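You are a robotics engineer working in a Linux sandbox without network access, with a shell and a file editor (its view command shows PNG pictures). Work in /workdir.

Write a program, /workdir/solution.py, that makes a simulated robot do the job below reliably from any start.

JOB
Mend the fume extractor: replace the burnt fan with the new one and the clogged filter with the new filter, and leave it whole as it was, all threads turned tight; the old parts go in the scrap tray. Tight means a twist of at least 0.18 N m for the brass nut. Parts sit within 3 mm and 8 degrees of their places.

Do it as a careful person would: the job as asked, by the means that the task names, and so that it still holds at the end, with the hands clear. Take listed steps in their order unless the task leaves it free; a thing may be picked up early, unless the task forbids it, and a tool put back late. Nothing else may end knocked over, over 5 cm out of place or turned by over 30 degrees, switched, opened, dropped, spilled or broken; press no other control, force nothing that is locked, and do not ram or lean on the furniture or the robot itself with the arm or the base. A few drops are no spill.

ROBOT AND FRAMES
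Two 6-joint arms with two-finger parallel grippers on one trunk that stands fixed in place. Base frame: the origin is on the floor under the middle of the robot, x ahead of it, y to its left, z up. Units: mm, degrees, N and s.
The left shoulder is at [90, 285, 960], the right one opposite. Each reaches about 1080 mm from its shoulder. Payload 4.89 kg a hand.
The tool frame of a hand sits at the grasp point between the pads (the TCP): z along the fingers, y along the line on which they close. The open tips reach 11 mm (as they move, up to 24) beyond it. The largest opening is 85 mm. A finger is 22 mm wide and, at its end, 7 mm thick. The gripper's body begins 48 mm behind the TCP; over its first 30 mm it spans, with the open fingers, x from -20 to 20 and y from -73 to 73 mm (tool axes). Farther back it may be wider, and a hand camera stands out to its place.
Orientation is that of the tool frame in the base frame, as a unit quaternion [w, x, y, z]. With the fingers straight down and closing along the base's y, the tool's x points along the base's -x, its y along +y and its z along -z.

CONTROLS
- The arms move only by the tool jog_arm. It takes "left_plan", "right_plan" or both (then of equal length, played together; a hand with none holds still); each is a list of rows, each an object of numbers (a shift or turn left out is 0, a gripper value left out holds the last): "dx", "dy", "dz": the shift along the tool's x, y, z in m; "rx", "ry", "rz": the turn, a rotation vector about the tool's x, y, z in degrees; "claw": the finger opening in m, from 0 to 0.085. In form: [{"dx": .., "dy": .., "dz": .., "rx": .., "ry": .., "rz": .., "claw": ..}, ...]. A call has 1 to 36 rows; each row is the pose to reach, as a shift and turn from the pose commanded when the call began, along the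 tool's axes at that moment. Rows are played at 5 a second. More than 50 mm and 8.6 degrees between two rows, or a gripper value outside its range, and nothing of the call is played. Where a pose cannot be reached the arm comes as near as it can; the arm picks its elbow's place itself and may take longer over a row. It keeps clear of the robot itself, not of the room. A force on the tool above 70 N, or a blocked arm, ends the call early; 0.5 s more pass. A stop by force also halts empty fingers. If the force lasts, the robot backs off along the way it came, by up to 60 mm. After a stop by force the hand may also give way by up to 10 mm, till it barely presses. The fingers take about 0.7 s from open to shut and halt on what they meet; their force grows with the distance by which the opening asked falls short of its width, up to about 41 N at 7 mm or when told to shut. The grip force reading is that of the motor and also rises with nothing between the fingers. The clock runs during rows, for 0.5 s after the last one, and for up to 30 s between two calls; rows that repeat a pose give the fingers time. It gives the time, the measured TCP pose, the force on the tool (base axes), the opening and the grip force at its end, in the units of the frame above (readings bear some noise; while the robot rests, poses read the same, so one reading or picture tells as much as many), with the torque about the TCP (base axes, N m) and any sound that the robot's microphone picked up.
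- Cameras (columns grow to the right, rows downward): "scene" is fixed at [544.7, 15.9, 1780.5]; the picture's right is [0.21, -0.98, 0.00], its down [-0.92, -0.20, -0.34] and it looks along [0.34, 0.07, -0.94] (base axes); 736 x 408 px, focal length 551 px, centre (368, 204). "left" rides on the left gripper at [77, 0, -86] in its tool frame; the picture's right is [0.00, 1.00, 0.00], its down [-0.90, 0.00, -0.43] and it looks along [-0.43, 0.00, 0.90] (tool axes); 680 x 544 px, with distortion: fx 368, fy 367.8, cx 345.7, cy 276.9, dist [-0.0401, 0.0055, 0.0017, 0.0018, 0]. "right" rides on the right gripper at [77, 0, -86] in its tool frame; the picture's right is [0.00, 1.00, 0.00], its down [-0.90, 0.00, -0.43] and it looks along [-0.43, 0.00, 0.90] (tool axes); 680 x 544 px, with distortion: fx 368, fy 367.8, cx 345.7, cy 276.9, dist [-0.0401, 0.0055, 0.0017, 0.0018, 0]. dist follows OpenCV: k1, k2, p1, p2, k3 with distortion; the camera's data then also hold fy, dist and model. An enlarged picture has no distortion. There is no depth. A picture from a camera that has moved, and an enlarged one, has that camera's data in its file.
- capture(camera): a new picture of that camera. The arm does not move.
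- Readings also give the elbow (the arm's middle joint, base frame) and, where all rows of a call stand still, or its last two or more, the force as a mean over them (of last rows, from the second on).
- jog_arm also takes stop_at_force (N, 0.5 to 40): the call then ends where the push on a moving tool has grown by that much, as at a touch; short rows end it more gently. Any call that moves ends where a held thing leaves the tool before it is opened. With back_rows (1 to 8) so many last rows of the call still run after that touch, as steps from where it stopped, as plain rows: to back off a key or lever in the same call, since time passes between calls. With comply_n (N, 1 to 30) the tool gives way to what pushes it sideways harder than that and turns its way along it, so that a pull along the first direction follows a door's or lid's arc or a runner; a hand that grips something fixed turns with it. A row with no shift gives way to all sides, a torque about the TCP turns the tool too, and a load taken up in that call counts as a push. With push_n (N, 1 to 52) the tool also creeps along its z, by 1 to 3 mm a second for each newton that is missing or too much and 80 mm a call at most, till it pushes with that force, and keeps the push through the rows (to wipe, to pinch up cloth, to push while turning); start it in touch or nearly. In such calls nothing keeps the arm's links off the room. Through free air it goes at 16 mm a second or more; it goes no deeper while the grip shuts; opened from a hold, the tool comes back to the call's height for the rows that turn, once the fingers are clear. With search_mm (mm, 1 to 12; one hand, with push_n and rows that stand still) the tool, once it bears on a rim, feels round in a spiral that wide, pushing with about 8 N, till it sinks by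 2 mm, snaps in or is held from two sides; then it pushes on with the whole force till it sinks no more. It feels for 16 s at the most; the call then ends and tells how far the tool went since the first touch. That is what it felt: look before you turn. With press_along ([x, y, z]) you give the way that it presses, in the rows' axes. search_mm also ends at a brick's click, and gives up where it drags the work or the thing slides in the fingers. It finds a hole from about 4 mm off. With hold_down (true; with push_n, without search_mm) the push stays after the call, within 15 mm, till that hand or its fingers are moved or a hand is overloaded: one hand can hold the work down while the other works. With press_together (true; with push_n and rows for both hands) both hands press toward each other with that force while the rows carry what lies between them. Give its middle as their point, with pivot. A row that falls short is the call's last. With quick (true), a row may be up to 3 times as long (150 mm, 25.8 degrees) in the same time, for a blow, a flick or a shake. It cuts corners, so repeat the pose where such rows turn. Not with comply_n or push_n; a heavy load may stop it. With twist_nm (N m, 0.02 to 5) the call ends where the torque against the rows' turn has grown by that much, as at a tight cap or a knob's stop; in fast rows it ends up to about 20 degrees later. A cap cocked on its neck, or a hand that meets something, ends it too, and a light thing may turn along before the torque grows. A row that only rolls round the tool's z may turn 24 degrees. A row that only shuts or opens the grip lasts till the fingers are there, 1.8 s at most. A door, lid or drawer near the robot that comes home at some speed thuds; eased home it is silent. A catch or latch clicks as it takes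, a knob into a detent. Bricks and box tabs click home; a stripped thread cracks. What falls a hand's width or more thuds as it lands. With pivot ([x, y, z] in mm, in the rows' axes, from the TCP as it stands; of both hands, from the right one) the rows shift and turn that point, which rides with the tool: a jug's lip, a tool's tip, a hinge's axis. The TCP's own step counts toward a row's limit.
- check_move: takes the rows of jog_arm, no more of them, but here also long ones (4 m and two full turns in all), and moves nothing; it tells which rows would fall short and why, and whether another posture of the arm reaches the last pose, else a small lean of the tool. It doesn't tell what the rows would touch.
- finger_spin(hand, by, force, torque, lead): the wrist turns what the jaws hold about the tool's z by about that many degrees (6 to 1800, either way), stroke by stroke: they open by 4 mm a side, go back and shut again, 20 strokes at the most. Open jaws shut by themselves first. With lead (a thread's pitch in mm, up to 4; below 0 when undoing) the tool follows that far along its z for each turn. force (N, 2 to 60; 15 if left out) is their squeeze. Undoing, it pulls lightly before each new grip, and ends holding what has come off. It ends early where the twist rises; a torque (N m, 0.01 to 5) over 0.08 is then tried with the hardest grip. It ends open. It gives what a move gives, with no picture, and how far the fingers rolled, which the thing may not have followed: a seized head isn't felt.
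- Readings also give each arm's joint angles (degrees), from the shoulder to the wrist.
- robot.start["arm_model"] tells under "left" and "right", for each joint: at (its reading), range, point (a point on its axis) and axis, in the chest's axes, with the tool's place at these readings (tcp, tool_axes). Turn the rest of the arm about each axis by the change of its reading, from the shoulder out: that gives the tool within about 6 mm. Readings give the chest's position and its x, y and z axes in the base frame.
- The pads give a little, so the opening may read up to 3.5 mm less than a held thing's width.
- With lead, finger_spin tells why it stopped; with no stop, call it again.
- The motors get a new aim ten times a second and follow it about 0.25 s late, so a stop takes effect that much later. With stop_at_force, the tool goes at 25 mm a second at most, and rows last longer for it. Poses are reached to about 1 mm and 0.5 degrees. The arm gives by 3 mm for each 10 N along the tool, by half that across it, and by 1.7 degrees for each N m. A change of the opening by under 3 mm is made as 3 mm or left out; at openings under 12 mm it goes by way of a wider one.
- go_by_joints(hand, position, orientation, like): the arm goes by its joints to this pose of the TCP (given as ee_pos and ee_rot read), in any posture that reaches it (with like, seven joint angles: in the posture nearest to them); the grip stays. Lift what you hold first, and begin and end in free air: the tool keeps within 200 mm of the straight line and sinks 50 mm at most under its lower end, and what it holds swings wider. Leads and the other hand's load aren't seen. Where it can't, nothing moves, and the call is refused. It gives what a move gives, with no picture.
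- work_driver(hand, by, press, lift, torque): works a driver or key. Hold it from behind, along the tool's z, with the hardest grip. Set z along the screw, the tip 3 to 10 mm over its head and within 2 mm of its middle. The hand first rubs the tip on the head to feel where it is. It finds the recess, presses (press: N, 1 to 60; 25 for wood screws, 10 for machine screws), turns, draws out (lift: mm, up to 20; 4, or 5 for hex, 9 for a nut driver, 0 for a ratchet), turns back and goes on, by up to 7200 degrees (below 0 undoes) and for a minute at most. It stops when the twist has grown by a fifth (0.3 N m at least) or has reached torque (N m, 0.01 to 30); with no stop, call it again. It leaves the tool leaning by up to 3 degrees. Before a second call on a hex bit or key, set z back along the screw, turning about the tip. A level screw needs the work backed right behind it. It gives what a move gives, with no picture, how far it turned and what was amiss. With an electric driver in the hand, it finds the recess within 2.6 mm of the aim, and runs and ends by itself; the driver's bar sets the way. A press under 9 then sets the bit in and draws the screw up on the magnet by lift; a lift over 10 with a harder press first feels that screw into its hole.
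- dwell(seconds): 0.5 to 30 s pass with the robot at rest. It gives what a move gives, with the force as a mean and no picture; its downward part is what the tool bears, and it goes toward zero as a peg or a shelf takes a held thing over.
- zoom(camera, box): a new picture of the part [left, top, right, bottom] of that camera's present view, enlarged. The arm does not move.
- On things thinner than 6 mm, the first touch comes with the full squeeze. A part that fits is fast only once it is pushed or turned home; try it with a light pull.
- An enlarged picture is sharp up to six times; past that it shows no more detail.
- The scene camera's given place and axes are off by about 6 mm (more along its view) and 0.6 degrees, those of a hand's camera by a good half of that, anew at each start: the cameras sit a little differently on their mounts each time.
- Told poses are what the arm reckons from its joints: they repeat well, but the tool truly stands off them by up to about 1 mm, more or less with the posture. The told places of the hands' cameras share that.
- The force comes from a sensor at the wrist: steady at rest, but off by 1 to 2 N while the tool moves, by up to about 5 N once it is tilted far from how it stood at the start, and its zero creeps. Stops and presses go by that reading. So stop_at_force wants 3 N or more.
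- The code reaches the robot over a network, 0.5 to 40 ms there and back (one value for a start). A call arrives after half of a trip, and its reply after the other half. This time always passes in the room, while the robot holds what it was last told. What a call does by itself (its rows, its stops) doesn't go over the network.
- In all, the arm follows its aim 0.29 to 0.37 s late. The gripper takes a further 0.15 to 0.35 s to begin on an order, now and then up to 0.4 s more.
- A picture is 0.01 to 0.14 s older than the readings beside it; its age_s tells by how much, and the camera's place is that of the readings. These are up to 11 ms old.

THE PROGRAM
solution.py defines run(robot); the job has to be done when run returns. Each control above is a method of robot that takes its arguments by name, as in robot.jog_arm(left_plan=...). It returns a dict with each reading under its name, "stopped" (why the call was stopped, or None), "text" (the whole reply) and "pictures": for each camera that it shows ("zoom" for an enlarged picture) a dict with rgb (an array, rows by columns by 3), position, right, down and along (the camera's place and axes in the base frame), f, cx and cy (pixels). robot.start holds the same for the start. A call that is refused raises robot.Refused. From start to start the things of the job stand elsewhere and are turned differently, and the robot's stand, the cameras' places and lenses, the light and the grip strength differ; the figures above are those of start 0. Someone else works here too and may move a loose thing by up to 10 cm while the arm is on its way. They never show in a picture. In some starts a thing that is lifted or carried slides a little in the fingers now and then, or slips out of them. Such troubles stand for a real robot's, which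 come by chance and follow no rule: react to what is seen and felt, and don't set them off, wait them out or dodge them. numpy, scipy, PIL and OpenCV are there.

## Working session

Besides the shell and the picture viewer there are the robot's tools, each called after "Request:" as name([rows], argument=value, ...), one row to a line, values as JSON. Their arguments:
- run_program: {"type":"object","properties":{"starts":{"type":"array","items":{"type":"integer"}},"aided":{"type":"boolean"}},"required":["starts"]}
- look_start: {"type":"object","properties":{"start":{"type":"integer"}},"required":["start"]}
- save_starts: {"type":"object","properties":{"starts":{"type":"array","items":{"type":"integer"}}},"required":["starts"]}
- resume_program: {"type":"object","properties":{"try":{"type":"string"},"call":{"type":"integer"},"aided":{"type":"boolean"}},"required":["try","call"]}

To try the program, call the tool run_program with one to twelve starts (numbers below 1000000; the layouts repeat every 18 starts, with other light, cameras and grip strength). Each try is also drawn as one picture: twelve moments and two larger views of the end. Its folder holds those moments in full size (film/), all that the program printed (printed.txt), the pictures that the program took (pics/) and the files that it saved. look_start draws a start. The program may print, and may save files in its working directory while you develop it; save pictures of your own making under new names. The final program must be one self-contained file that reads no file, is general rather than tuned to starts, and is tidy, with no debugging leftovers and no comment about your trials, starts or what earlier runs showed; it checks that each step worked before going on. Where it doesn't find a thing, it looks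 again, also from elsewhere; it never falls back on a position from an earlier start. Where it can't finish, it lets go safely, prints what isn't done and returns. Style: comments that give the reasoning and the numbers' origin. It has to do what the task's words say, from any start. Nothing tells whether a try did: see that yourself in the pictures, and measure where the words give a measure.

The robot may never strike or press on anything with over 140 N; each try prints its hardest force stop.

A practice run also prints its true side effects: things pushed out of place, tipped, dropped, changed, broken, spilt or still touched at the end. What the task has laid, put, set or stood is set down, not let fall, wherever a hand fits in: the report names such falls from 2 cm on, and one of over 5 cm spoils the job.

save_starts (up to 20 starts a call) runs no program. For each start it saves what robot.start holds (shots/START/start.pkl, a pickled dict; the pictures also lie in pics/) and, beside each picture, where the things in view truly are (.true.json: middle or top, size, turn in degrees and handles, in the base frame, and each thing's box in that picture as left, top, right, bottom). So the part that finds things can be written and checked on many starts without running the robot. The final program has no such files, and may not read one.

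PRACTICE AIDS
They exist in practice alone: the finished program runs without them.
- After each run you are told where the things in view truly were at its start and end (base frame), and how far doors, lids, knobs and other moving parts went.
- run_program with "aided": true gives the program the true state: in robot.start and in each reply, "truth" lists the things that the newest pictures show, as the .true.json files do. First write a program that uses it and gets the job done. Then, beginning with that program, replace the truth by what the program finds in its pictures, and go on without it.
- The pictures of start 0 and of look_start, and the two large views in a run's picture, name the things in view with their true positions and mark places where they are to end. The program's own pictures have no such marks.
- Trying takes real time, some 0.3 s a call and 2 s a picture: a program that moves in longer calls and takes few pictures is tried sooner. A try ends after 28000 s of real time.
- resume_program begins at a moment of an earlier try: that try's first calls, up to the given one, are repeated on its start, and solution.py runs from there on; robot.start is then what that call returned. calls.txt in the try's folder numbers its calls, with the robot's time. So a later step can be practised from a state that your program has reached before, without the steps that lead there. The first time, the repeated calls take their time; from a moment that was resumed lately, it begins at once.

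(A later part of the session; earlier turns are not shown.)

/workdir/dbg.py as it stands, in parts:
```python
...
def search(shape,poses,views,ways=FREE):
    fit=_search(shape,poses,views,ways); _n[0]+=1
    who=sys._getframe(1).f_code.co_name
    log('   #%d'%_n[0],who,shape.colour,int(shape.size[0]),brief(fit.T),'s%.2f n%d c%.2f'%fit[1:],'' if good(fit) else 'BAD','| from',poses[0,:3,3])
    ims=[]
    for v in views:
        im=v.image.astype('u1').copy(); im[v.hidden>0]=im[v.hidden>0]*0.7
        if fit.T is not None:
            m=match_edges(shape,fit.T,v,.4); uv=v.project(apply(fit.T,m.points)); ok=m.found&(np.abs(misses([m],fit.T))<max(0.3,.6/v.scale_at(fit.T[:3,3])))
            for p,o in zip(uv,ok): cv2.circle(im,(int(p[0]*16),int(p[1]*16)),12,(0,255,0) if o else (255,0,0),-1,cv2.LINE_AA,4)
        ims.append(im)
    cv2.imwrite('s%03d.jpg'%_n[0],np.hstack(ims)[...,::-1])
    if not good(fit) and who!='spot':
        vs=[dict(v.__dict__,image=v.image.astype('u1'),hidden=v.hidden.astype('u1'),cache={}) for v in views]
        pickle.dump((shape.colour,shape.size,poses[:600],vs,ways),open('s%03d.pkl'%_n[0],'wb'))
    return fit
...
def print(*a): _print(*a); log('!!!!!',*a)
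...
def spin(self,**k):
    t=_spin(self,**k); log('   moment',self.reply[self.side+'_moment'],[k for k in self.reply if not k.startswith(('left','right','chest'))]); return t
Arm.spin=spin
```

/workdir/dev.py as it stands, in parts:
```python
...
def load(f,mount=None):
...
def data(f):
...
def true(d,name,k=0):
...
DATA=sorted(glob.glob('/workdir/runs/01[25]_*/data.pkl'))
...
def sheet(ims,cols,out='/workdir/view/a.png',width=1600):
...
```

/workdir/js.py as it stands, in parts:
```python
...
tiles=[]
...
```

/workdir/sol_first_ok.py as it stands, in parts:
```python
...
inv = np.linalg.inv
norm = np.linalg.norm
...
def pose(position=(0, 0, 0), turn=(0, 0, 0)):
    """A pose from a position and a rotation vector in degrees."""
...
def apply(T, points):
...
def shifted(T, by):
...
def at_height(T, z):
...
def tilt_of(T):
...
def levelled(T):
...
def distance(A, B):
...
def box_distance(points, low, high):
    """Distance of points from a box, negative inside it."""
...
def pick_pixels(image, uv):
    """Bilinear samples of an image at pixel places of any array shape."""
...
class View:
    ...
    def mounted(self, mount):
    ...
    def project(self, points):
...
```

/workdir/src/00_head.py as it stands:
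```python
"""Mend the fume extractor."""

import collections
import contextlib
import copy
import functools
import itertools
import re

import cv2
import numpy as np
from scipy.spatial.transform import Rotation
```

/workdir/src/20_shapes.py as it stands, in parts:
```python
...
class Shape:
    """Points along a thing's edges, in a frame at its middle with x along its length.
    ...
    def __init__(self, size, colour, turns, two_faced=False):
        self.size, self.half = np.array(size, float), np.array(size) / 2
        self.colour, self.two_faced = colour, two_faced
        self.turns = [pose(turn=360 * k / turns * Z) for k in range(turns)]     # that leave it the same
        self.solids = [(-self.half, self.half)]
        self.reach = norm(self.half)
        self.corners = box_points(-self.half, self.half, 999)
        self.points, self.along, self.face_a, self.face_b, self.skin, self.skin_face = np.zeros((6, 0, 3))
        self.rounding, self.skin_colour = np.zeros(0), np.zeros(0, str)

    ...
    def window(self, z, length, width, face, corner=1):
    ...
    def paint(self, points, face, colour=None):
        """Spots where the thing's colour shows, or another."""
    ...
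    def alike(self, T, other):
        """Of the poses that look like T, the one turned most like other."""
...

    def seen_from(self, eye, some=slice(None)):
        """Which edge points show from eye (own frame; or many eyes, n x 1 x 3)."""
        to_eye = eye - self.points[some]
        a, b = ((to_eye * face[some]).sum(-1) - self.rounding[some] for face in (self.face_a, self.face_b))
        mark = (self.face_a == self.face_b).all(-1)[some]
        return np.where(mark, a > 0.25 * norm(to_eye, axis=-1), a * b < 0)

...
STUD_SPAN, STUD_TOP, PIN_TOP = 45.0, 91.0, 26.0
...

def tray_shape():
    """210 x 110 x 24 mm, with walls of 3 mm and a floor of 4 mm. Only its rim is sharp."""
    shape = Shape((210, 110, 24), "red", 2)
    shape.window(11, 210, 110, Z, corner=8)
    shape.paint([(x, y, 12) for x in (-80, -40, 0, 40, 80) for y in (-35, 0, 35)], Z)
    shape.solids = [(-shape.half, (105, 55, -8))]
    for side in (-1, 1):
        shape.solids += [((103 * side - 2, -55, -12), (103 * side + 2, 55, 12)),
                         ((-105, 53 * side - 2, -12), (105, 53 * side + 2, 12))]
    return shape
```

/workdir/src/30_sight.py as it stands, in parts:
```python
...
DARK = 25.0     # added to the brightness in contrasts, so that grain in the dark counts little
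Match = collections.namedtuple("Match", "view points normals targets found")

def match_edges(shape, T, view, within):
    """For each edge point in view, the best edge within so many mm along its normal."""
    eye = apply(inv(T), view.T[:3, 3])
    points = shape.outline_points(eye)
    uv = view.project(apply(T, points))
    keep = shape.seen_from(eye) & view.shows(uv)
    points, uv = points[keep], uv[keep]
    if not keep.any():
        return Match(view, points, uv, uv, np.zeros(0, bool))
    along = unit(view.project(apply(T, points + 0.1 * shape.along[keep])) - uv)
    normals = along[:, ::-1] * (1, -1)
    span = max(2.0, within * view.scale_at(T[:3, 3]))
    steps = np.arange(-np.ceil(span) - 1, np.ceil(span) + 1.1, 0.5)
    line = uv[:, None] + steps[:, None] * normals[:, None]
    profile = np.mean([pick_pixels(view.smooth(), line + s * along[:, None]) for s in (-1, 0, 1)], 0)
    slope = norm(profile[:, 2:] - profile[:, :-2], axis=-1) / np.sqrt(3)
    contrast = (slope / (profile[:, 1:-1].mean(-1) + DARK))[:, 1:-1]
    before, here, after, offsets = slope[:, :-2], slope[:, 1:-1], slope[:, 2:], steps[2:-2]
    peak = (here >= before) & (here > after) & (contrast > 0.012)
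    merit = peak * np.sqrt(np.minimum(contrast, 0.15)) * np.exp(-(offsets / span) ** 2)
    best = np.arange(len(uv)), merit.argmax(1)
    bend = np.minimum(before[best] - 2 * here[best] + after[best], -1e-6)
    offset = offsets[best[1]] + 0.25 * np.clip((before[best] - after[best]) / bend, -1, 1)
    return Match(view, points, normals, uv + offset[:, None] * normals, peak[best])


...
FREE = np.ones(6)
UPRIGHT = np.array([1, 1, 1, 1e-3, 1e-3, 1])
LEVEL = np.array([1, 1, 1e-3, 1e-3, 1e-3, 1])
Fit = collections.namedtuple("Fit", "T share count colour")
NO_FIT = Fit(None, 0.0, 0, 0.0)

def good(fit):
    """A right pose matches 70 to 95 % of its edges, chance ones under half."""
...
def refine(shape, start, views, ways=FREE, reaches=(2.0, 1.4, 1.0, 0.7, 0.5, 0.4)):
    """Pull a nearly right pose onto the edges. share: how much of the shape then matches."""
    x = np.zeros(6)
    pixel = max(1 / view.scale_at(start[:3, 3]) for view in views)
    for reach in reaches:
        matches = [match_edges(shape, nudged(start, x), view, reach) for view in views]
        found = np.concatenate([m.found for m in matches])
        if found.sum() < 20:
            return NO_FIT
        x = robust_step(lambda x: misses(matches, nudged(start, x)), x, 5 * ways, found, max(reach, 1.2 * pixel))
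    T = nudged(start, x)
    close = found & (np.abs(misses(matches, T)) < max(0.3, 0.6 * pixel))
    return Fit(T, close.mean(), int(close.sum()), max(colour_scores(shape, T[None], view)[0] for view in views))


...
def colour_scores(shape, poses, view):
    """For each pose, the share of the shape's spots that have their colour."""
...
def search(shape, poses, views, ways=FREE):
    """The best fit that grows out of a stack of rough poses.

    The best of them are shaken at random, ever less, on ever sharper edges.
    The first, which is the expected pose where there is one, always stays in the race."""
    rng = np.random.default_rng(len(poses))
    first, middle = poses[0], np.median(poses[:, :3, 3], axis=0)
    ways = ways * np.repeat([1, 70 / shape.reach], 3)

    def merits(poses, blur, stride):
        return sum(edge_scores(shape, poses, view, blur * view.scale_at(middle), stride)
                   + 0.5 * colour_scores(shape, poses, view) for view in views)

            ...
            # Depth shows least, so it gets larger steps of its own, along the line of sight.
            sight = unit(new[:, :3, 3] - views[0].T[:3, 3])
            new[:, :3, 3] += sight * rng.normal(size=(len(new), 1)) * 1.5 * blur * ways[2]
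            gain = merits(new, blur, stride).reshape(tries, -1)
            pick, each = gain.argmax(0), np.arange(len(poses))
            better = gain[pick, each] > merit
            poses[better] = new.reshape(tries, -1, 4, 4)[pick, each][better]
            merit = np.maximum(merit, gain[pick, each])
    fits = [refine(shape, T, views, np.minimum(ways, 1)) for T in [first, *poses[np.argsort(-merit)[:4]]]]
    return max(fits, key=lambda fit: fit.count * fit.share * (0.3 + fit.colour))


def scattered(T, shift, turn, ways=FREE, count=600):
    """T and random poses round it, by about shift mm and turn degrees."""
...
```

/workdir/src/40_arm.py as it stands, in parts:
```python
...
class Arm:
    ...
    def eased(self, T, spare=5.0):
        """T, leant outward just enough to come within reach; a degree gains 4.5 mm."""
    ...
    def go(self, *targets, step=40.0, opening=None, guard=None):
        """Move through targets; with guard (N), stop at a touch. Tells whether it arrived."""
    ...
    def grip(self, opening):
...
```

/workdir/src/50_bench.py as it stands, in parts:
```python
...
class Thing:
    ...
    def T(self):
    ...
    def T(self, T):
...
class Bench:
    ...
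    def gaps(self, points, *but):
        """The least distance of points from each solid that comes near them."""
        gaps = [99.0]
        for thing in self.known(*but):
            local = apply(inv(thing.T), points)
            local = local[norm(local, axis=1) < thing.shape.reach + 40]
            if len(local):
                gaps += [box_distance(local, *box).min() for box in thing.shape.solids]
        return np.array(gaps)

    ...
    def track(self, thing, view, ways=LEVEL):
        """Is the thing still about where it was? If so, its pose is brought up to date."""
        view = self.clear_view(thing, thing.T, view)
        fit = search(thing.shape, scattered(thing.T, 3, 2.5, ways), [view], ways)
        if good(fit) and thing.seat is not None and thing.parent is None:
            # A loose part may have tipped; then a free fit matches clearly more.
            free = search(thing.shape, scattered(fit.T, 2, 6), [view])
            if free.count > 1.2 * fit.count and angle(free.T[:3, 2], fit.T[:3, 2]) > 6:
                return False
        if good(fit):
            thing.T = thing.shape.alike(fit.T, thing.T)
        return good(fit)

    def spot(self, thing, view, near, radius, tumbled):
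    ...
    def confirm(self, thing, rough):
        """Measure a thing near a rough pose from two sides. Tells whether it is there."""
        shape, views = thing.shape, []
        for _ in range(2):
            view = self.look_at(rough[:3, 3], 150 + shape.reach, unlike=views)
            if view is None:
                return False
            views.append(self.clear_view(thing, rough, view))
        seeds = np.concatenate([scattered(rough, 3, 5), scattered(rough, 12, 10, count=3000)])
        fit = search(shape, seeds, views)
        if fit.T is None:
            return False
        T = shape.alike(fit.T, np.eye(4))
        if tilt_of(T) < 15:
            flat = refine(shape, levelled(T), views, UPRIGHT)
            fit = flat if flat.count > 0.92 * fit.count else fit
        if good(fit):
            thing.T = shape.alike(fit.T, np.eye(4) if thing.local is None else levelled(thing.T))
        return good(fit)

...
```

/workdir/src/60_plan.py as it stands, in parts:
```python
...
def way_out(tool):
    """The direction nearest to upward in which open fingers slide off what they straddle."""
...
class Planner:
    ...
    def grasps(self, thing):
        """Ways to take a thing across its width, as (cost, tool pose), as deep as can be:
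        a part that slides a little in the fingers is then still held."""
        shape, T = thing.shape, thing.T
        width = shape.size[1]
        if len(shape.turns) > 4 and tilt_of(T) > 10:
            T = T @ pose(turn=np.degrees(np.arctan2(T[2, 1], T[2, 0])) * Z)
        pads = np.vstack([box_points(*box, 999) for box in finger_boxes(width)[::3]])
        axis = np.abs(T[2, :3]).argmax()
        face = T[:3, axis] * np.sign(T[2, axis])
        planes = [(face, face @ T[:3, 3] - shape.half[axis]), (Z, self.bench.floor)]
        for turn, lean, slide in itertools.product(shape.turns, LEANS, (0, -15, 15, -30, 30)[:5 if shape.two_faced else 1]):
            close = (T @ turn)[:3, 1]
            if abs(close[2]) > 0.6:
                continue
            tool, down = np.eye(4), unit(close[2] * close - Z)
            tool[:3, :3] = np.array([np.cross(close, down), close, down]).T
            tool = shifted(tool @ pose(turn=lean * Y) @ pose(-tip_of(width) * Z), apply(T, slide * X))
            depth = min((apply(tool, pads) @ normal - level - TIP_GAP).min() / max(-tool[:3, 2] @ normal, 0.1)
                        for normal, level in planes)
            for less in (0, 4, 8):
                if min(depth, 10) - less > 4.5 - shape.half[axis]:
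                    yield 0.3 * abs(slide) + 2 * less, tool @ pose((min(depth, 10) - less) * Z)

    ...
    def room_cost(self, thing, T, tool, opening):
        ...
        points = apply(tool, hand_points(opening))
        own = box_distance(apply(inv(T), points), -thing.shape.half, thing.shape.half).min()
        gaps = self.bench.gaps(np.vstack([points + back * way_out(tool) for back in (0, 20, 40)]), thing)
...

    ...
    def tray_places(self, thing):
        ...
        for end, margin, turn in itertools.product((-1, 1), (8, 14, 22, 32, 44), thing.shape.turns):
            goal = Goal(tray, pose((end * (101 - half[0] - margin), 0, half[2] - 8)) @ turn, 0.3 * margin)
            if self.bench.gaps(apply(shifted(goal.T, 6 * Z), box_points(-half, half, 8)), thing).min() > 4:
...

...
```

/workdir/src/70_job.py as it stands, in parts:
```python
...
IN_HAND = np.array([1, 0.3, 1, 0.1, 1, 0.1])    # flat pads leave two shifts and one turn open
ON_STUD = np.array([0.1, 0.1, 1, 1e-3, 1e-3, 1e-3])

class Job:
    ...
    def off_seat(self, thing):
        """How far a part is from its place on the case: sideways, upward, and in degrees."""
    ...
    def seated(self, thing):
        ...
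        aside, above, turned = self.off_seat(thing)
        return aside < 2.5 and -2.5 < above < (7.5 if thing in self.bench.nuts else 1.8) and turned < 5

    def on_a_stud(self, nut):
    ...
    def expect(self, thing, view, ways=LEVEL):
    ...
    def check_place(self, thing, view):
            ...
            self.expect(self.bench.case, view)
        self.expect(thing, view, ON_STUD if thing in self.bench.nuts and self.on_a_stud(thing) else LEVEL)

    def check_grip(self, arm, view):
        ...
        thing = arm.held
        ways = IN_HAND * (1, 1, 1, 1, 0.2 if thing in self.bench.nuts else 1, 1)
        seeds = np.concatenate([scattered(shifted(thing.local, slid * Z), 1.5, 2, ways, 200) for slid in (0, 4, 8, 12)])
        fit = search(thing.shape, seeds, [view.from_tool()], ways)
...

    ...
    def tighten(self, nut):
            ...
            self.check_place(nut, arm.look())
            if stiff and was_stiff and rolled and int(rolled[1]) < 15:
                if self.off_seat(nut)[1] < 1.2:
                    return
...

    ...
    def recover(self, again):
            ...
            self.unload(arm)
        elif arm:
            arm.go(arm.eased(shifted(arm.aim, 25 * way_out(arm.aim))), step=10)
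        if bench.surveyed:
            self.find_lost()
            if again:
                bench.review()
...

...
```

View /workdir/view/a.png

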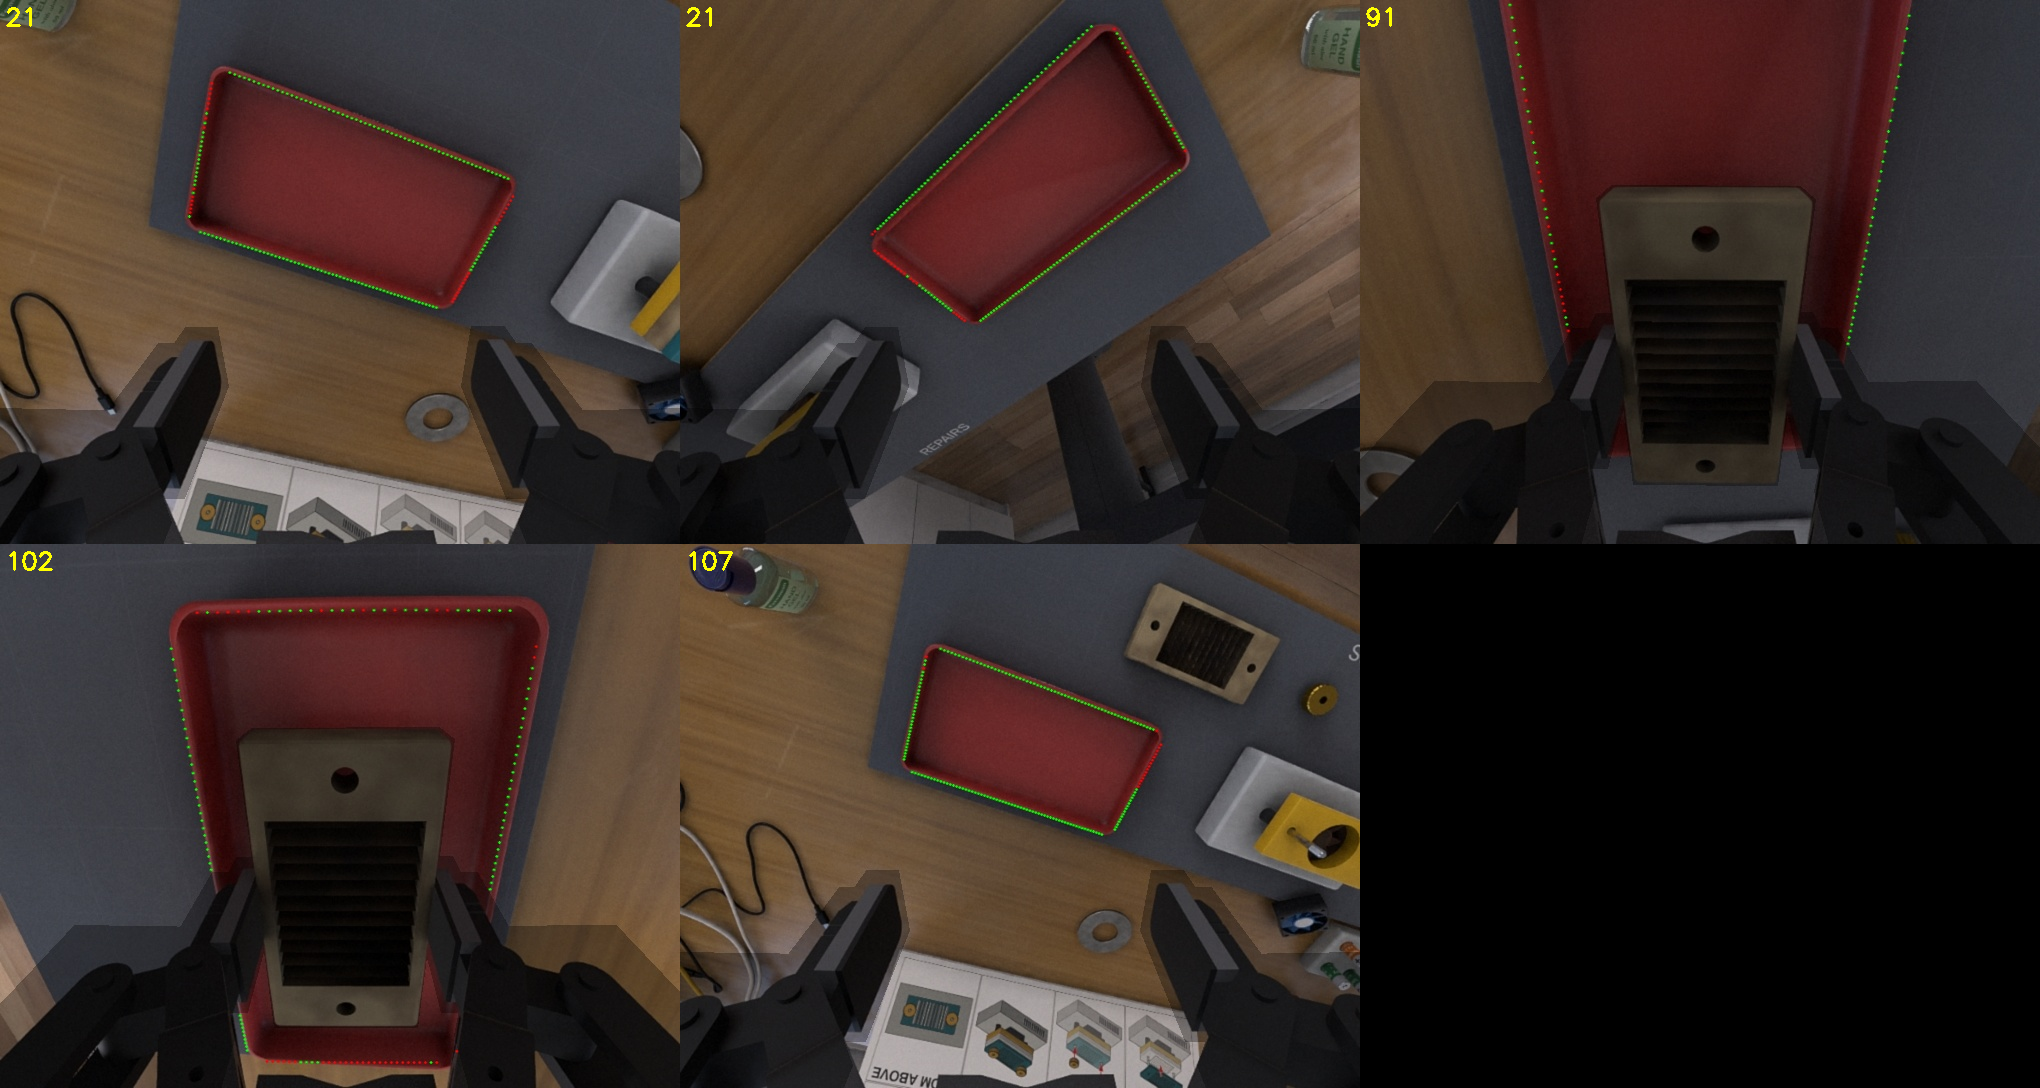

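```bash
cd /workdir && python js.py 021_start6 226 227 231 235; cp view/a.png view/b.png; cat > tray_m.py <<'E'
exec(open('dev.py').read())
d=data(DATA[1]); print([t for t in d['truth'] if 'scrap' in t['name']]); print(d.keys(), [(s,t) for s,t,v in d['views']])
E
python tray_m.py; ls runs/021_start12/pics | head -8
```

```text
[{'name': 'scrap', 'top': [837.0, -320.0, 766.0], 'size': [204.0, 104.0], 'yaw': -90.0}, {'name': 'scrap tray', 'centre': [837.0, -320.0, 774.0], 'size': [210.0, 110.0, 24.0], 'yaw': -90.0, 'tilt': 0, 'foot_top_z': [762.0, 786.0]}]
dict_keys(['scene', 'truth', 'views']) [('left', 'cal'), ('left', 'cal'), ('left', 'cal'), ('left', 'cal'), ('left', 'cal'), ('left', 'cal'), ('left', 'new fan'), ('left', 'new fan'), ('left', 'new filter'), ('left', 'new filter'), ('right', 'cal'), ('right', 'cal'), ('right', 'cal'), ('right', 'cal'), ('right', 'cal'), ('right', 'cal'), ('right', 'scrap'), ('right', 'scrap')]
000_left.json
000_left.png
000_right.json
000_right.png
000_scene.json
000_scene.png
003_scene.json
003_scene.png
```

View /workdir/view/b.png

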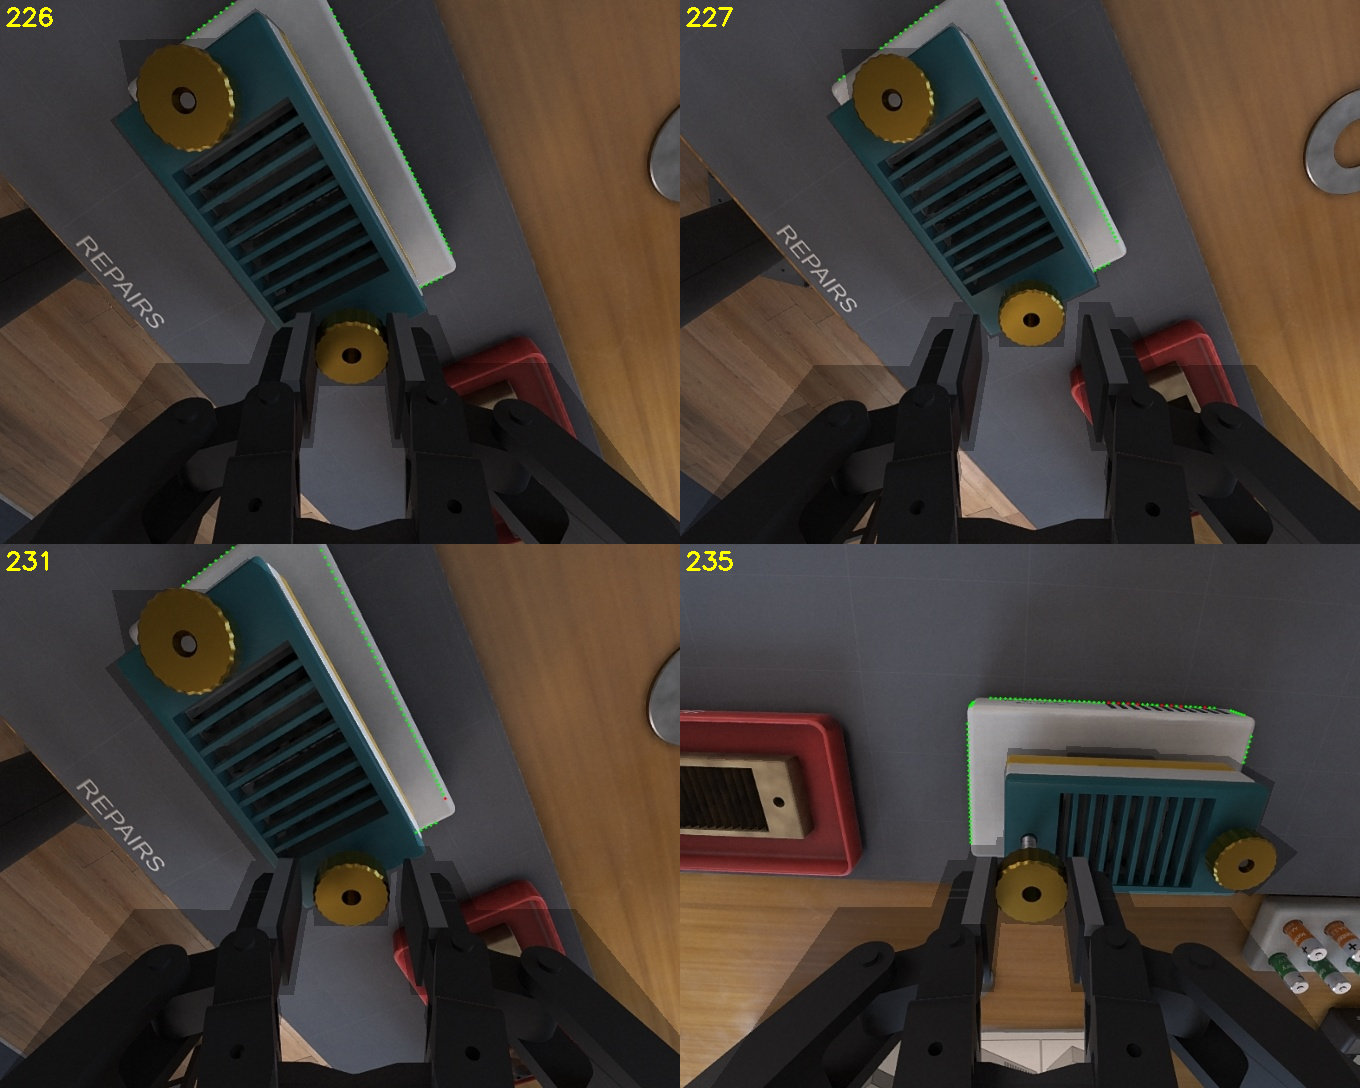

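```bash
cd /workdir && cat > tray_m.py <<'E'
exec(open('dev.py').read())
M=pickle.load(open('mounts.pkl','rb')); print(type(M), list(M.keys())[:3] if isinstance(M,dict) else len(M))
k=list(M.keys())[0]; print(M[k])
E
python tray_m.py; grep -n "mounts" *.py | head
```

```text
<class 'dict'> [('/workdir/runs/012_start0/data.pkl', 'left'), ('/workdir/runs/012_start0/data.pkl', 'right'), ('/workdir/runs/015_start19/data.pkl', 'left')]
[[ -0.    -0.9   -0.43  76.58]
 [  1.    -0.     0.    -1.44]
 [ -0.01  -0.43   0.9  -85.87]
 [  0.     0.     0.     1.  ]]
fitdims.py:30:    M=pickle.load(open('mounts.pkl','rb')); obs=[]
t4.py:22:    pickle.dump({k:v[0] for k,v in R.items()},open('mounts.pkl','wb'))
t5.py:2:M=pickle.load(open('mounts.pkl','rb'))
tray_m.py:2:M=pickle.load(open('mounts.pkl','rb')); print(type(M), list(M.keys())[:3] if isinstance(M,dict) else len(M))
```

```bash
cd /workdir && cat > tray_m.py <<'E'
exec(open('dev.py').read())
M=pickle.load(open('mounts.pkl','rb')); ims=[]
for f in DATA[:4]:
    d=data(f); T=true(d,'scrap tray')
    for s,t,v in d['views']:
        if t=='scrap':
            v=v.mounted(M[f,s]); xs=np.arange(-120,120,.25); ys=np.arange(-70,70,.25)
            g=np.stack(np.meshgrid(xs,ys,[12.]),-1)[:,:,0]; im=pick_pixels(v.image,v.project(apply(T,g)))
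            eye=apply(inv(T),v.T[:3,3]); red=im[...,0]-im[...,1]
            def edges(p,c):
                p=cv2.GaussianBlur(p[None].astype('f4'),(0,0),1.5)[0]; gr=norm(np.gradient(p,axis=0),axis=1); k=[i for i in range(1,len(gr)-1) if gr[i]>gr[i-1] and gr[i]>=gr[i+1] and gr[i]>1.0 and abs(c[i])>abs(c[0])-24]
                return ' '.join('%.1f(%.0f)'%(c[i],gr[i]) for i in k)
            print('eye',eye,'\n  x:',edges(im[200:360].mean(0),xs),'\n  y:',edges(im[:,300:660].mean(1),ys))
            ims.append(im.astype('u1'))
    del d
sheet(ims[:4],2)
E
python tray_m.py
```

```text
eye [-41.46 -24.41 190.55] 
  x: -104.8(3) -102.2(2) 102.2(5) 105.0(6) 118.2(4) 
  y: -54.0(12) -51.0(7) -47.8(7) 48.2(1) 49.8(1) 54.0(6) 55.8(13) 63.2(4) 64.0(4) 67.2(2)
eye [ 35.02  60.51 288.03] 
  x: -104.2(6) -101.5(4) 96.5(1) 103.0(7) 105.5(7) 
  y: -54.0(7) -51.2(3) 49.5(1) 53.0(7) 56.0(10)
eye [-39.5  -26.11 188.69] 
  x: -105.2(3) -102.8(2) 102.0(5) 104.5(6) 117.8(4) 
  y: -55.0(11) -52.2(6) -49.0(7) -47.0(6) 53.0(6) 54.8(11) 62.0(4) 65.8(1)
eye [ 33.29  61.76 285.88] 
  x: -105.2(6) -102.5(4) 102.0(6) 104.5(8) 
  y: -54.5(7) -51.5(3) 49.0(1) 52.8(8) 55.8(11)
eye [-34.87 -22.53 188.79] 
  x: 102.5(5) 105.0(6) 118.8(4) 
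  y: -55.0(13) -52.0(6) -48.5(7) -46.5(6) 48.2(1) 49.2(1) 53.2(6) 55.2(13) 62.8(4) 67.0(2)
eye [ 30.09  58.05 285.53] 
  x: -105.5(7) -102.5(4) -99.2(1) 102.2(7) 104.8(9) 
  y: -55.0(8) -51.8(3) 49.0(1) 52.5(8) 55.5(12)
eye [-41.31 -20.75 188.65] 
  x: -104.5(3) -102.0(2) 102.5(8) 105.0(8) 117.8(6) 
  y: -54.5(16) -51.8(9) -48.2(10) -46.5(10) 47.5(2) 52.8(8) 53.5(8) 55.0(17) 58.5(1) 62.8(5) 63.5(5) 67.0(2)
eye [ 35.22  58.88 285.65] 
  x: -104.2(9) -101.8(6) -97.5(1) 103.0(11) 105.5(12) 108.5(1) 
  y: -54.2(11) -51.2(5) 48.8(3) 52.8(11) 55.5(18)
```

View /workdir/view/a.png

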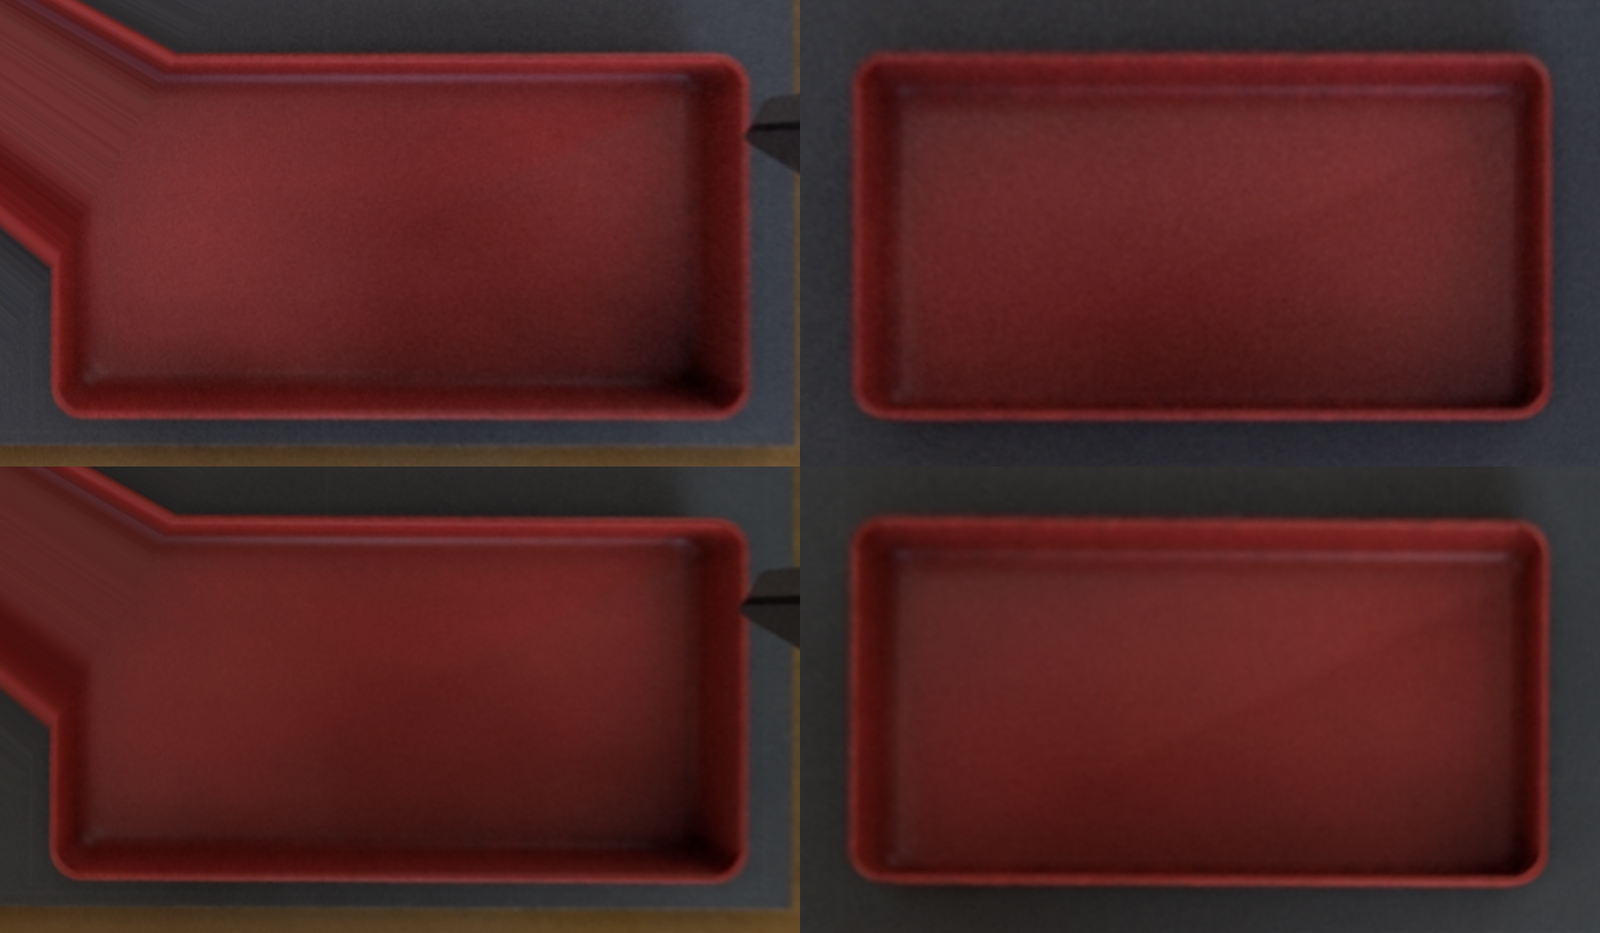

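```bash
cd /workdir && python - <<'E'
def sub(f,a,b,n=1):
    s=open(f).read(); assert a in s,(f,a); open(f,'w').write(s.replace(a,b,n))
f='src/20_shapes.py'
s=open(f).read(); a=s.index('def tray_shape')
s=s[:a]+'''def tray_shape():
    """210 x 110 x 24 mm, with a floor of 4 mm. Only its rim is sharp; that is 2.7 mm
    wide, and the walls thicken to 5 mm below it."""
    shape = Shape((210, 110, 24), "red", 2)
    shape.window(12, 210, 110, Z, corner=10)
    shape.window(12, 204.6, 104.6, Z, corner=10)
    shape.paint([(x, y, 12) for x in (-97, -60, -20, 20, 60, 97) for y in (-47, -16, 16, 47)], Z)
    shape.solids = [(-shape.half, (105, 55, -8))]
    for side in (-1, 1):
        shape.solids += [((102.5 * side - 2.5, -55, -12), (102.5 * side + 2.5, 55, 12)),
                         ((-105, 52.5 * side - 2.5, -12), (105, 52.5 * side + 2.5, 12))]
    return shape


'''
open(f,'w').write(s)
sub(f,"""    def seen_from(""",'''    def gaps(self, points):
        """The least distance of points (own frame) from each of its solids."""
        if self.round:
            points = np.outer(norm(points[:, :2], axis=1), X) + points * Z
        return [box_distance(points, *box).min() for box in self.solids]

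    def seen_from(''')
sub(f,"""        self.solids = [(-self.half, self.half)]
""","""        self.round = turns > 4
        self.solids = [(-self.half, self.half)]
""")
f='src/50_bench.py'
sub(f,"gaps += [box_distance(local, *box).min() for box in thing.shape.solids]","gaps += thing.shape.gaps(local)")
sub(f,"""        if good(fit):
            thing.T = thing.shape.alike(fit.T, thing.T)
        return good(fit)
""","""        # Few edges are enough to bear out a place that is expected anyway.
        there = good(fit) or fit.share > 0.7 and fit.count > 24 and distance(fit.T, thing.T) < 1.5
        if there:
            thing.T = thing.shape.alike(fit.T, thing.T)
        return there
""")
sub(f,"""        fit = search(shape, seeds, views)
        if fit.T is None:
            return False
        T = shape.alike(fit.T, np.eye(4))
        if tilt_of(T) < 15:
            flat = refine(shape, levelled(T), views, UPRIGHT)
            fit = flat if flat.count > 0.92 * fit.count else fit
""","""        if thing.seat is None:      # the case and the tray can only stand on the mat
            seeds = np.array([at_height(levelled(T), self.floor + shape.half[2]) for T in seeds])
        fit = search(shape, seeds, views, LEVEL if thing.seat is None else FREE)
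        if fit.T is None:
            return False
        T = shape.alike(fit.T, np.eye(4))
        if 0.1 < tilt_of(T) < 15:
            flat = refine(shape, levelled(T), views, UPRIGHT)
            fit = flat if flat.count > 0.92 * fit.count else fit
""")
f='src/60_plan.py'
sub(f,"own = box_distance(apply(inv(T), points), -thing.shape.half, thing.shape.half).min()","own = min(thing.shape.gaps(apply(inv(T), points)))")
sub(f,"if len(shape.turns) > 4 and tilt_of(T) > 10:","if shape.round and tilt_of(T) > 10:")
sub(f,"end * (101 - half[0] - margin)","end * (100 - half[0] - margin)")
f='src/30_sight.py'
sub(f,'"view points normals targets found")','"view points normals targets found strength")')
sub(f,"return Match(view, points, uv, uv, np.zeros(0, bool))","return Match(view, points, uv, uv, np.zeros(0, bool), np.zeros(0))")
sub(f,"""    merit = peak * np.sqrt(np.minimum(contrast, 0.15)) * np.exp(-(offsets / span) ** 2)
    best = np.arange(len(uv)), merit.argmax(1)
""","""    strength = peak * np.sqrt(np.minimum(contrast / 0.15, 1))
    best = np.arange(len(uv)), (strength * np.exp(-(offsets / span) ** 2)).argmax(1)
""")
sub(f,"uv + offset[:, None] * normals, peak[best])","uv + offset[:, None] * normals, peak[best], strength[best])")
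sub(f,'''Fit = collections.namedtuple("Fit", "T share count colour")
NO_FIT = Fit(None, 0.0, 0, 0.0)''','''# share and count: of the edge points in view that match; strength: the share, weighted by contrast.
Fit = collections.namedtuple("Fit", "T share count colour strength")
NO_FIT = Fit(None, 0.0, 0, 0.0, 0.0)''')
sub(f,'''"""Pull a nearly right pose onto the edges. share: how much of the shape then matches."""''','''"""Pull a nearly right pose onto the edges, reaching out ever less far (mm)."""''')
sub(f,"""    return Fit(T, close.mean(), int(close.sum()), max(colour_scores(shape, T[None], view)[0] for view in views))
""","""    colour = max(colour_scores(shape, T[None], view)[0] for view in views)
    return Fit(T, close.mean(), int(close.sum()), colour, (close * np.concatenate([m.strength for m in matches])).mean())
""")
sub(f,"""    fits = [refine(shape, T, views, np.minimum(ways, 1)) for T in [first, *poses[np.argsort(-merit)[:4]]]]
    return max(fits, key=lambda fit: fit.count * fit.share * (0.3 + fit.colour))
""","""    fits = [refine(shape, T, views, np.minimum(ways, 1)) for T in [first, *poses[np.argsort(-merit)[:4]]]]
    best = max(fits, key=lambda fit: fit.count * fit.strength * (0.3 + fit.colour))
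    as_good = fits[0].strength > 0.92 * best.strength and fits[0].count > 0.5 * best.count
    return fits[0] if as_good and fits[0].colour > 0.5 * best.colour else best
""")
sub(f,'''    The first, which is the expected pose where there is one, always stays in the race."""''','''    The first is the expected pose, where there is one. It wins unless another is clearly
    better, so a pose does not drift along edges that leave it open."""''')
f='src/70_job.py'
sub(f,"(7.5 if thing in self.bench.nuts else 1.8)","(9 if thing in self.bench.nuts else 1.8)")
sub(f,"""        self.expect(thing, view, ON_STUD if thing in self.bench.nuts and self.on_a_stud(thing) else LEVEL)
""","""        if thing.parent is self.bench.case and thing in self.bench.nuts:
            x, _, z = thing.local[:3, 3]
            thing.local = pose((np.sign(x) * STUD_SPAN, 0, z))
            self.expect(thing, view, UP_DOWN)
        else:
            self.expect(thing, view)
""")
sub(f,"ON_STUD = np.array([0.1, 0.1, 1, 1e-3, 1e-3, 1e-3])","UP_DOWN = np.array([0.1, 0.1, 1, 1e-3, 1e-3, 1e-3])")
sub(f,"""        ways = IN_HAND * (1, 1, 1, 1, 0.2 if thing in self.bench.nuts else 1, 1)
""","""        # A nut is too small to show its distance, so it is taken to be where it was gripped, sideways.
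        ways = np.array([0.08, 0.3, 1, 0.1, 0.2, 1e-3]) if thing.shape.round else IN_HAND
""")
sub(f,"if self.off_seat(nut)[1] < 1.2:","if self.off_seat(nut)[1] < 2.5:")
sub(f,"""        elif arm:
            arm.go(arm.eased(shifted(arm.aim, 25 * way_out(arm.aim))), step=10)
""","""        elif arm:
            if arm.opening < 15:
                arm.grip(20)
            arm.go(arm.eased(shifted(arm.aim, 25 * way_out(arm.aim))), step=10)
""")
sub(f,'''            stiff, rolled = "torque asked" in text, re.search(r"fingers rolled: -?(\\d+)", text)
''','''            stiff, rolled = "torque asked" in text, abs(arm.reply["fingers rolled"])
''')
sub(f,"if stiff and was_stiff and rolled and int(rolled[1]) < 15:","if stiff and was_stiff and rolled < 15:")
sub('src/00_head.py',"import re\n","")
sub('dbg.py',"'s%.2f n%d c%.2f'%fit[1:]","'s%.2f n%d c%.2f q%.2f'%fit[1:]")
sub('redo.py',"'s%.2f n%d c%.2f'%fit[1:]","'s%.2f n%d c%.2f q%.2f'%fit[1:]")
sub('dbg.py',",[k for k in self.reply if not k.startswith(('left','right','chest'))]",",repr(self.reply.get('fingers rolled'))")
E
./build.sh dbg.py; for s in 0 9 12 6; do echo start $s; sed -n "/screw_on \['first/,\$p" runs/021_start$s/log.txt | grep -E " spin " | sed -E "s/.*(l|r) spin (\[[^]]*\]).*F (\[[^]]*\]) (the twist)?.*rolled: ([0-9.-]+).*strokes: ([0-9]+).*/\1 \2 \4 \5 (\6)/" | tr '\n' ';'; echo; done; python redo.py 021_start12 300 660 352
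```

```text
1800 solution.py
start 0
l [865.1  94.8 890.6]  1040.0 (7);l [865.5  94.9 888.6]  900.0 (6);l [864.9  95.2 887.1] the twist 251.0 (4);l [864.5  95.3 887.5] the twist 0.0 (2);l [869.    5.5 889.4]  1040.0 (7);l [868.5   5.5 887.3]  900.0 (6);l [867.8   5.  886.6] the twist 251.0 (4);l [867.6   5.2 886.2] the twist 0.0 (2);
start 9
l [815.8 143.6 891. ]  1040.0 (7);l [815.9 143.7 888.2]  900.0 (6);l [816.  143.4 887.3] the twist 250.0 (4);l [815.1 143.6 887. ] the twist 0.0 (2);l [818.   53.5 890.5]  1050.0 (7);l [817.   53.4 887.2]  900.0 (6);l [817.3  53.  887.2] the twist 250.0 (4);l [816.6  53.4 887.1] the twist 0.0 (2);
start 12
l [766.5 -55.3 892.1]  990.0 (7);l [766.1 -54.9 889.7]  900.0 (6);l [766.5 -54.8 887. ] the twist 276.0 (4);l [766.5 -54.6 887.2] the twist 0.0 (2);r [ 766.5 -145.3  891.7]  1020.0 (7);r [ 766.2 -145.3  888.8]  900.0 (6);r [ 765.9 -144.6  888.4] the twist 276.0 (4);r [ 765.1 -144.9  887.2] the twist 0.0 (2);
start 6
l [666.  -55.9 891.2]  960.0 (6);l [666.4 -55.5 888. ]  900.0 (6);l [666.7 -56.  886.5] the twist 305.0 (4);l [666.6 -54.8 887.5] the twist 0.0 (2);l [ 667.3 -145.9  897.9]  -422.0 (6);l [ 666.9 -146.3  890.6]  1090.0 (7);l [ 666.6 -146.2  887.6]  900.0 (6);l [ 667.6 -146.4  887.4] the twist 202.0 (4);l [ 666.9 -146.2  886.7] the twist 0.0 (2);
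300 red [ 788.9 -368.4  772.1] y-90.1 t2.7 s0.54 n136 c1.00 q0.41 0.42s from [ 789.1 -369.   772.1] y-89.8 t2.7
660 red [ 785.5 -376.6  771.6] y-90.4 t1.4 s0.46 n73 c0.98 q0.38 0.38s from [ 789.7 -369.6  771.6] y-90.1 t1.4
352 tan [ 661.3 -264.4  770.1] y-89.6 t0.0 s0.53 n97 c1.00 q0.51 0.44s from [ 661.7 -264.7  770.1] y-89.6 t0.0
```

```bash
cd /workdir && grep -h "spin {" runs/00[789]_start1/printed.txt | sed -E "s/ z-ax.*M \[/ M [/" | cut -c1-260 | head -40; grep -h -o "grasp_force[^,]*" runs/010_*/printed.txt | head -3; grep -h -i "grip force\| gf" runs/010_*/printed.txt | head -3; head -c 600 runs/021_start0/calls.txt
```

```text
spin {'by': 1800, 'force': 15, 'lead': 1.0, 'torque': 0.3} r t 768.0 [816.6 -95.3 887.7] yaw -139.6 M [0.02, 0.05, 0.03] w 38.4 0.0 el 52.4  ['fingers rolled: 1040.0', 'strokes: 7']
spin {'by': 1800, 'force': 15, 'lead': 1.0, 'torque': 0.3} r t 833.3 [816.9 -95.6 884.7] yaw -139.5 M [-0.01, -0.02, 0.01] w 38.4 0.0 el 51.8  ['fingers rolled: 900.0', 'strokes: 6']
spin {'by': 1800, 'force': 15, 'lead': 1.0, 'torque': 0.3} r t 870.1 [817.1 -95.9 883.7] yaw 7.6 M [-0.05, 0.02, -0.02] w 38.8 0.1 el 52.3 the twist at the wrist rose to the torqu ['fingers rolled: 251.0', 'strokes: 4', 'stopped: the twist at the wrist rose to
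spin {'by': 180, 'force': 15, 'lead': 1.0, 'torque': 0.3} r t 951.3 [816.9 -95.9 886.7] yaw -0.7 M [-0.04, 0.0, 0.01] w 0.0 34.5 el 52.6 the jaws are shut, and hold nothing ['fingers rolled: 0.0', 'strokes: 0', 'stopped: the jaws are shut, and hold nothing']
spin {'by': 180, 'force': 15, 'lead': 1.0, 'torque': 0.45} r t 955.0 [817.  -95.8 884.7] yaw 0.3 M [-0.1, 0.07, 0.01] w 0.0 34.8 el 53.1 the jaws are shut, and hold nothing ['fingers rolled: 0.0', 'strokes: 0', 'stopped: the jaws are shut, and hold nothing']
spin {'by': 180, 'force': 15, 'lead': 1.0, 'torque': 0.7} r t 958.8 [816.9 -94.3 884.6] yaw -0.2 M [-0.06, -0.01, 0.01] w 0.0 34.1 el 52.9 the jaws are shut, and hold nothing ['fingers rolled: 0.0', 'strokes: 0', 'stopped: the jaws are shut, and hold nothing']
spin {'by': 180, 'force': 15, 'lead': 1.0, 'torque': 1.5} r t 962.5 [817.  -94.4 885.9] yaw -0.2 M [-0.02, -0.06, 0.0] w 0.0 34.6 el 52.2 the jaws are shut, and hold nothing ['fingers rolled: 0.0', 'strokes: 0', 'stopped: the jaws are shut, and hold nothing']
spin {'by': 180, 'force': 15, 'lead': 1.0, 'torque': 0.3} r t 981.0 [817.6 -93.5 886.5] yaw -1.0 M [-0.04, -0.03, 0.0] w 38.4 0.1 el 52.3 the twist at the wrist rose to the torqu ['fingers rolled: 0.0', 'strokes: 2', 'stopped: the twist at the wrist rose to th
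spin {'by': 180, 'force': 15, 'lead': 1.0, 'torque': 0.45} r t 1017.9 [813.8 -93.6 883.6] yaw 38.0 M [-0.02, 0.01, 0.0] w 38.1 0.0 el 53.9  ['fingers rolled: 179.0', 'strokes: 4']
spin {'by': 180, 'force': 15, 'lead': 1.0, 'torque': 0.7} r t 1040.6 [811.8 -92.4 884. ] yaw 0.6 M [-0.05, -0.03, 0.0] w 38.1 0.1 el 54.4  ['fingers rolled: 180.0', 'strokes: 3']
spin {'by': 180, 'force': 15, 'lead': 1.0, 'torque': 1.5} r t 1068.7 [809.1 -97.3 884.4] yaw -45.5 M [-0.04, -0.03, 0.01] w 0.0 30.6 el 55.9 the grip shut on nothing ['fingers rolled: 96.0', 'strokes: 2', 'stopped: the grip shut on nothing']
grip force 40.9 t 144.3
grip force 32.5 t 176.6
grip force 43.9 t 146.8
1 2.5 s jog_arm
2 5.4 s jog_arm
3 5.4 s capture
4 11.2 s jog_arm
5 12.1 s jog_arm
6 12.1 s capture
7 17.9 s jog_arm
8 20.8 s jog_arm
9 20.8 s capture
10 25.2 s jog_arm
11 25.2 s capture
12 30.1 s jog_arm
13 30.1 s capture
14 35.3 s jog_arm
15 36.1 s jog_arm
16 36.1 s capture
17 40.4 s jog_arm
18 40.4 s capture
19 45.2 s jog_arm
20 45.2 s capture
21 47.4 s jog_arm
22 47.4 s capture
23 49.8 s jog_arm
24 49.8 s capture
25 51.9 s jog_arm
26 51.9 s capture
27 56.6 s jog_arm
28 58.3 s jog_arm
29 63.0 s jog_arm
30 66.1 s jog_arm
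31 66.1 s capture
32 70.9 s jog_arm
33 70.9 s capture
34 74.2 s jog_arm
```

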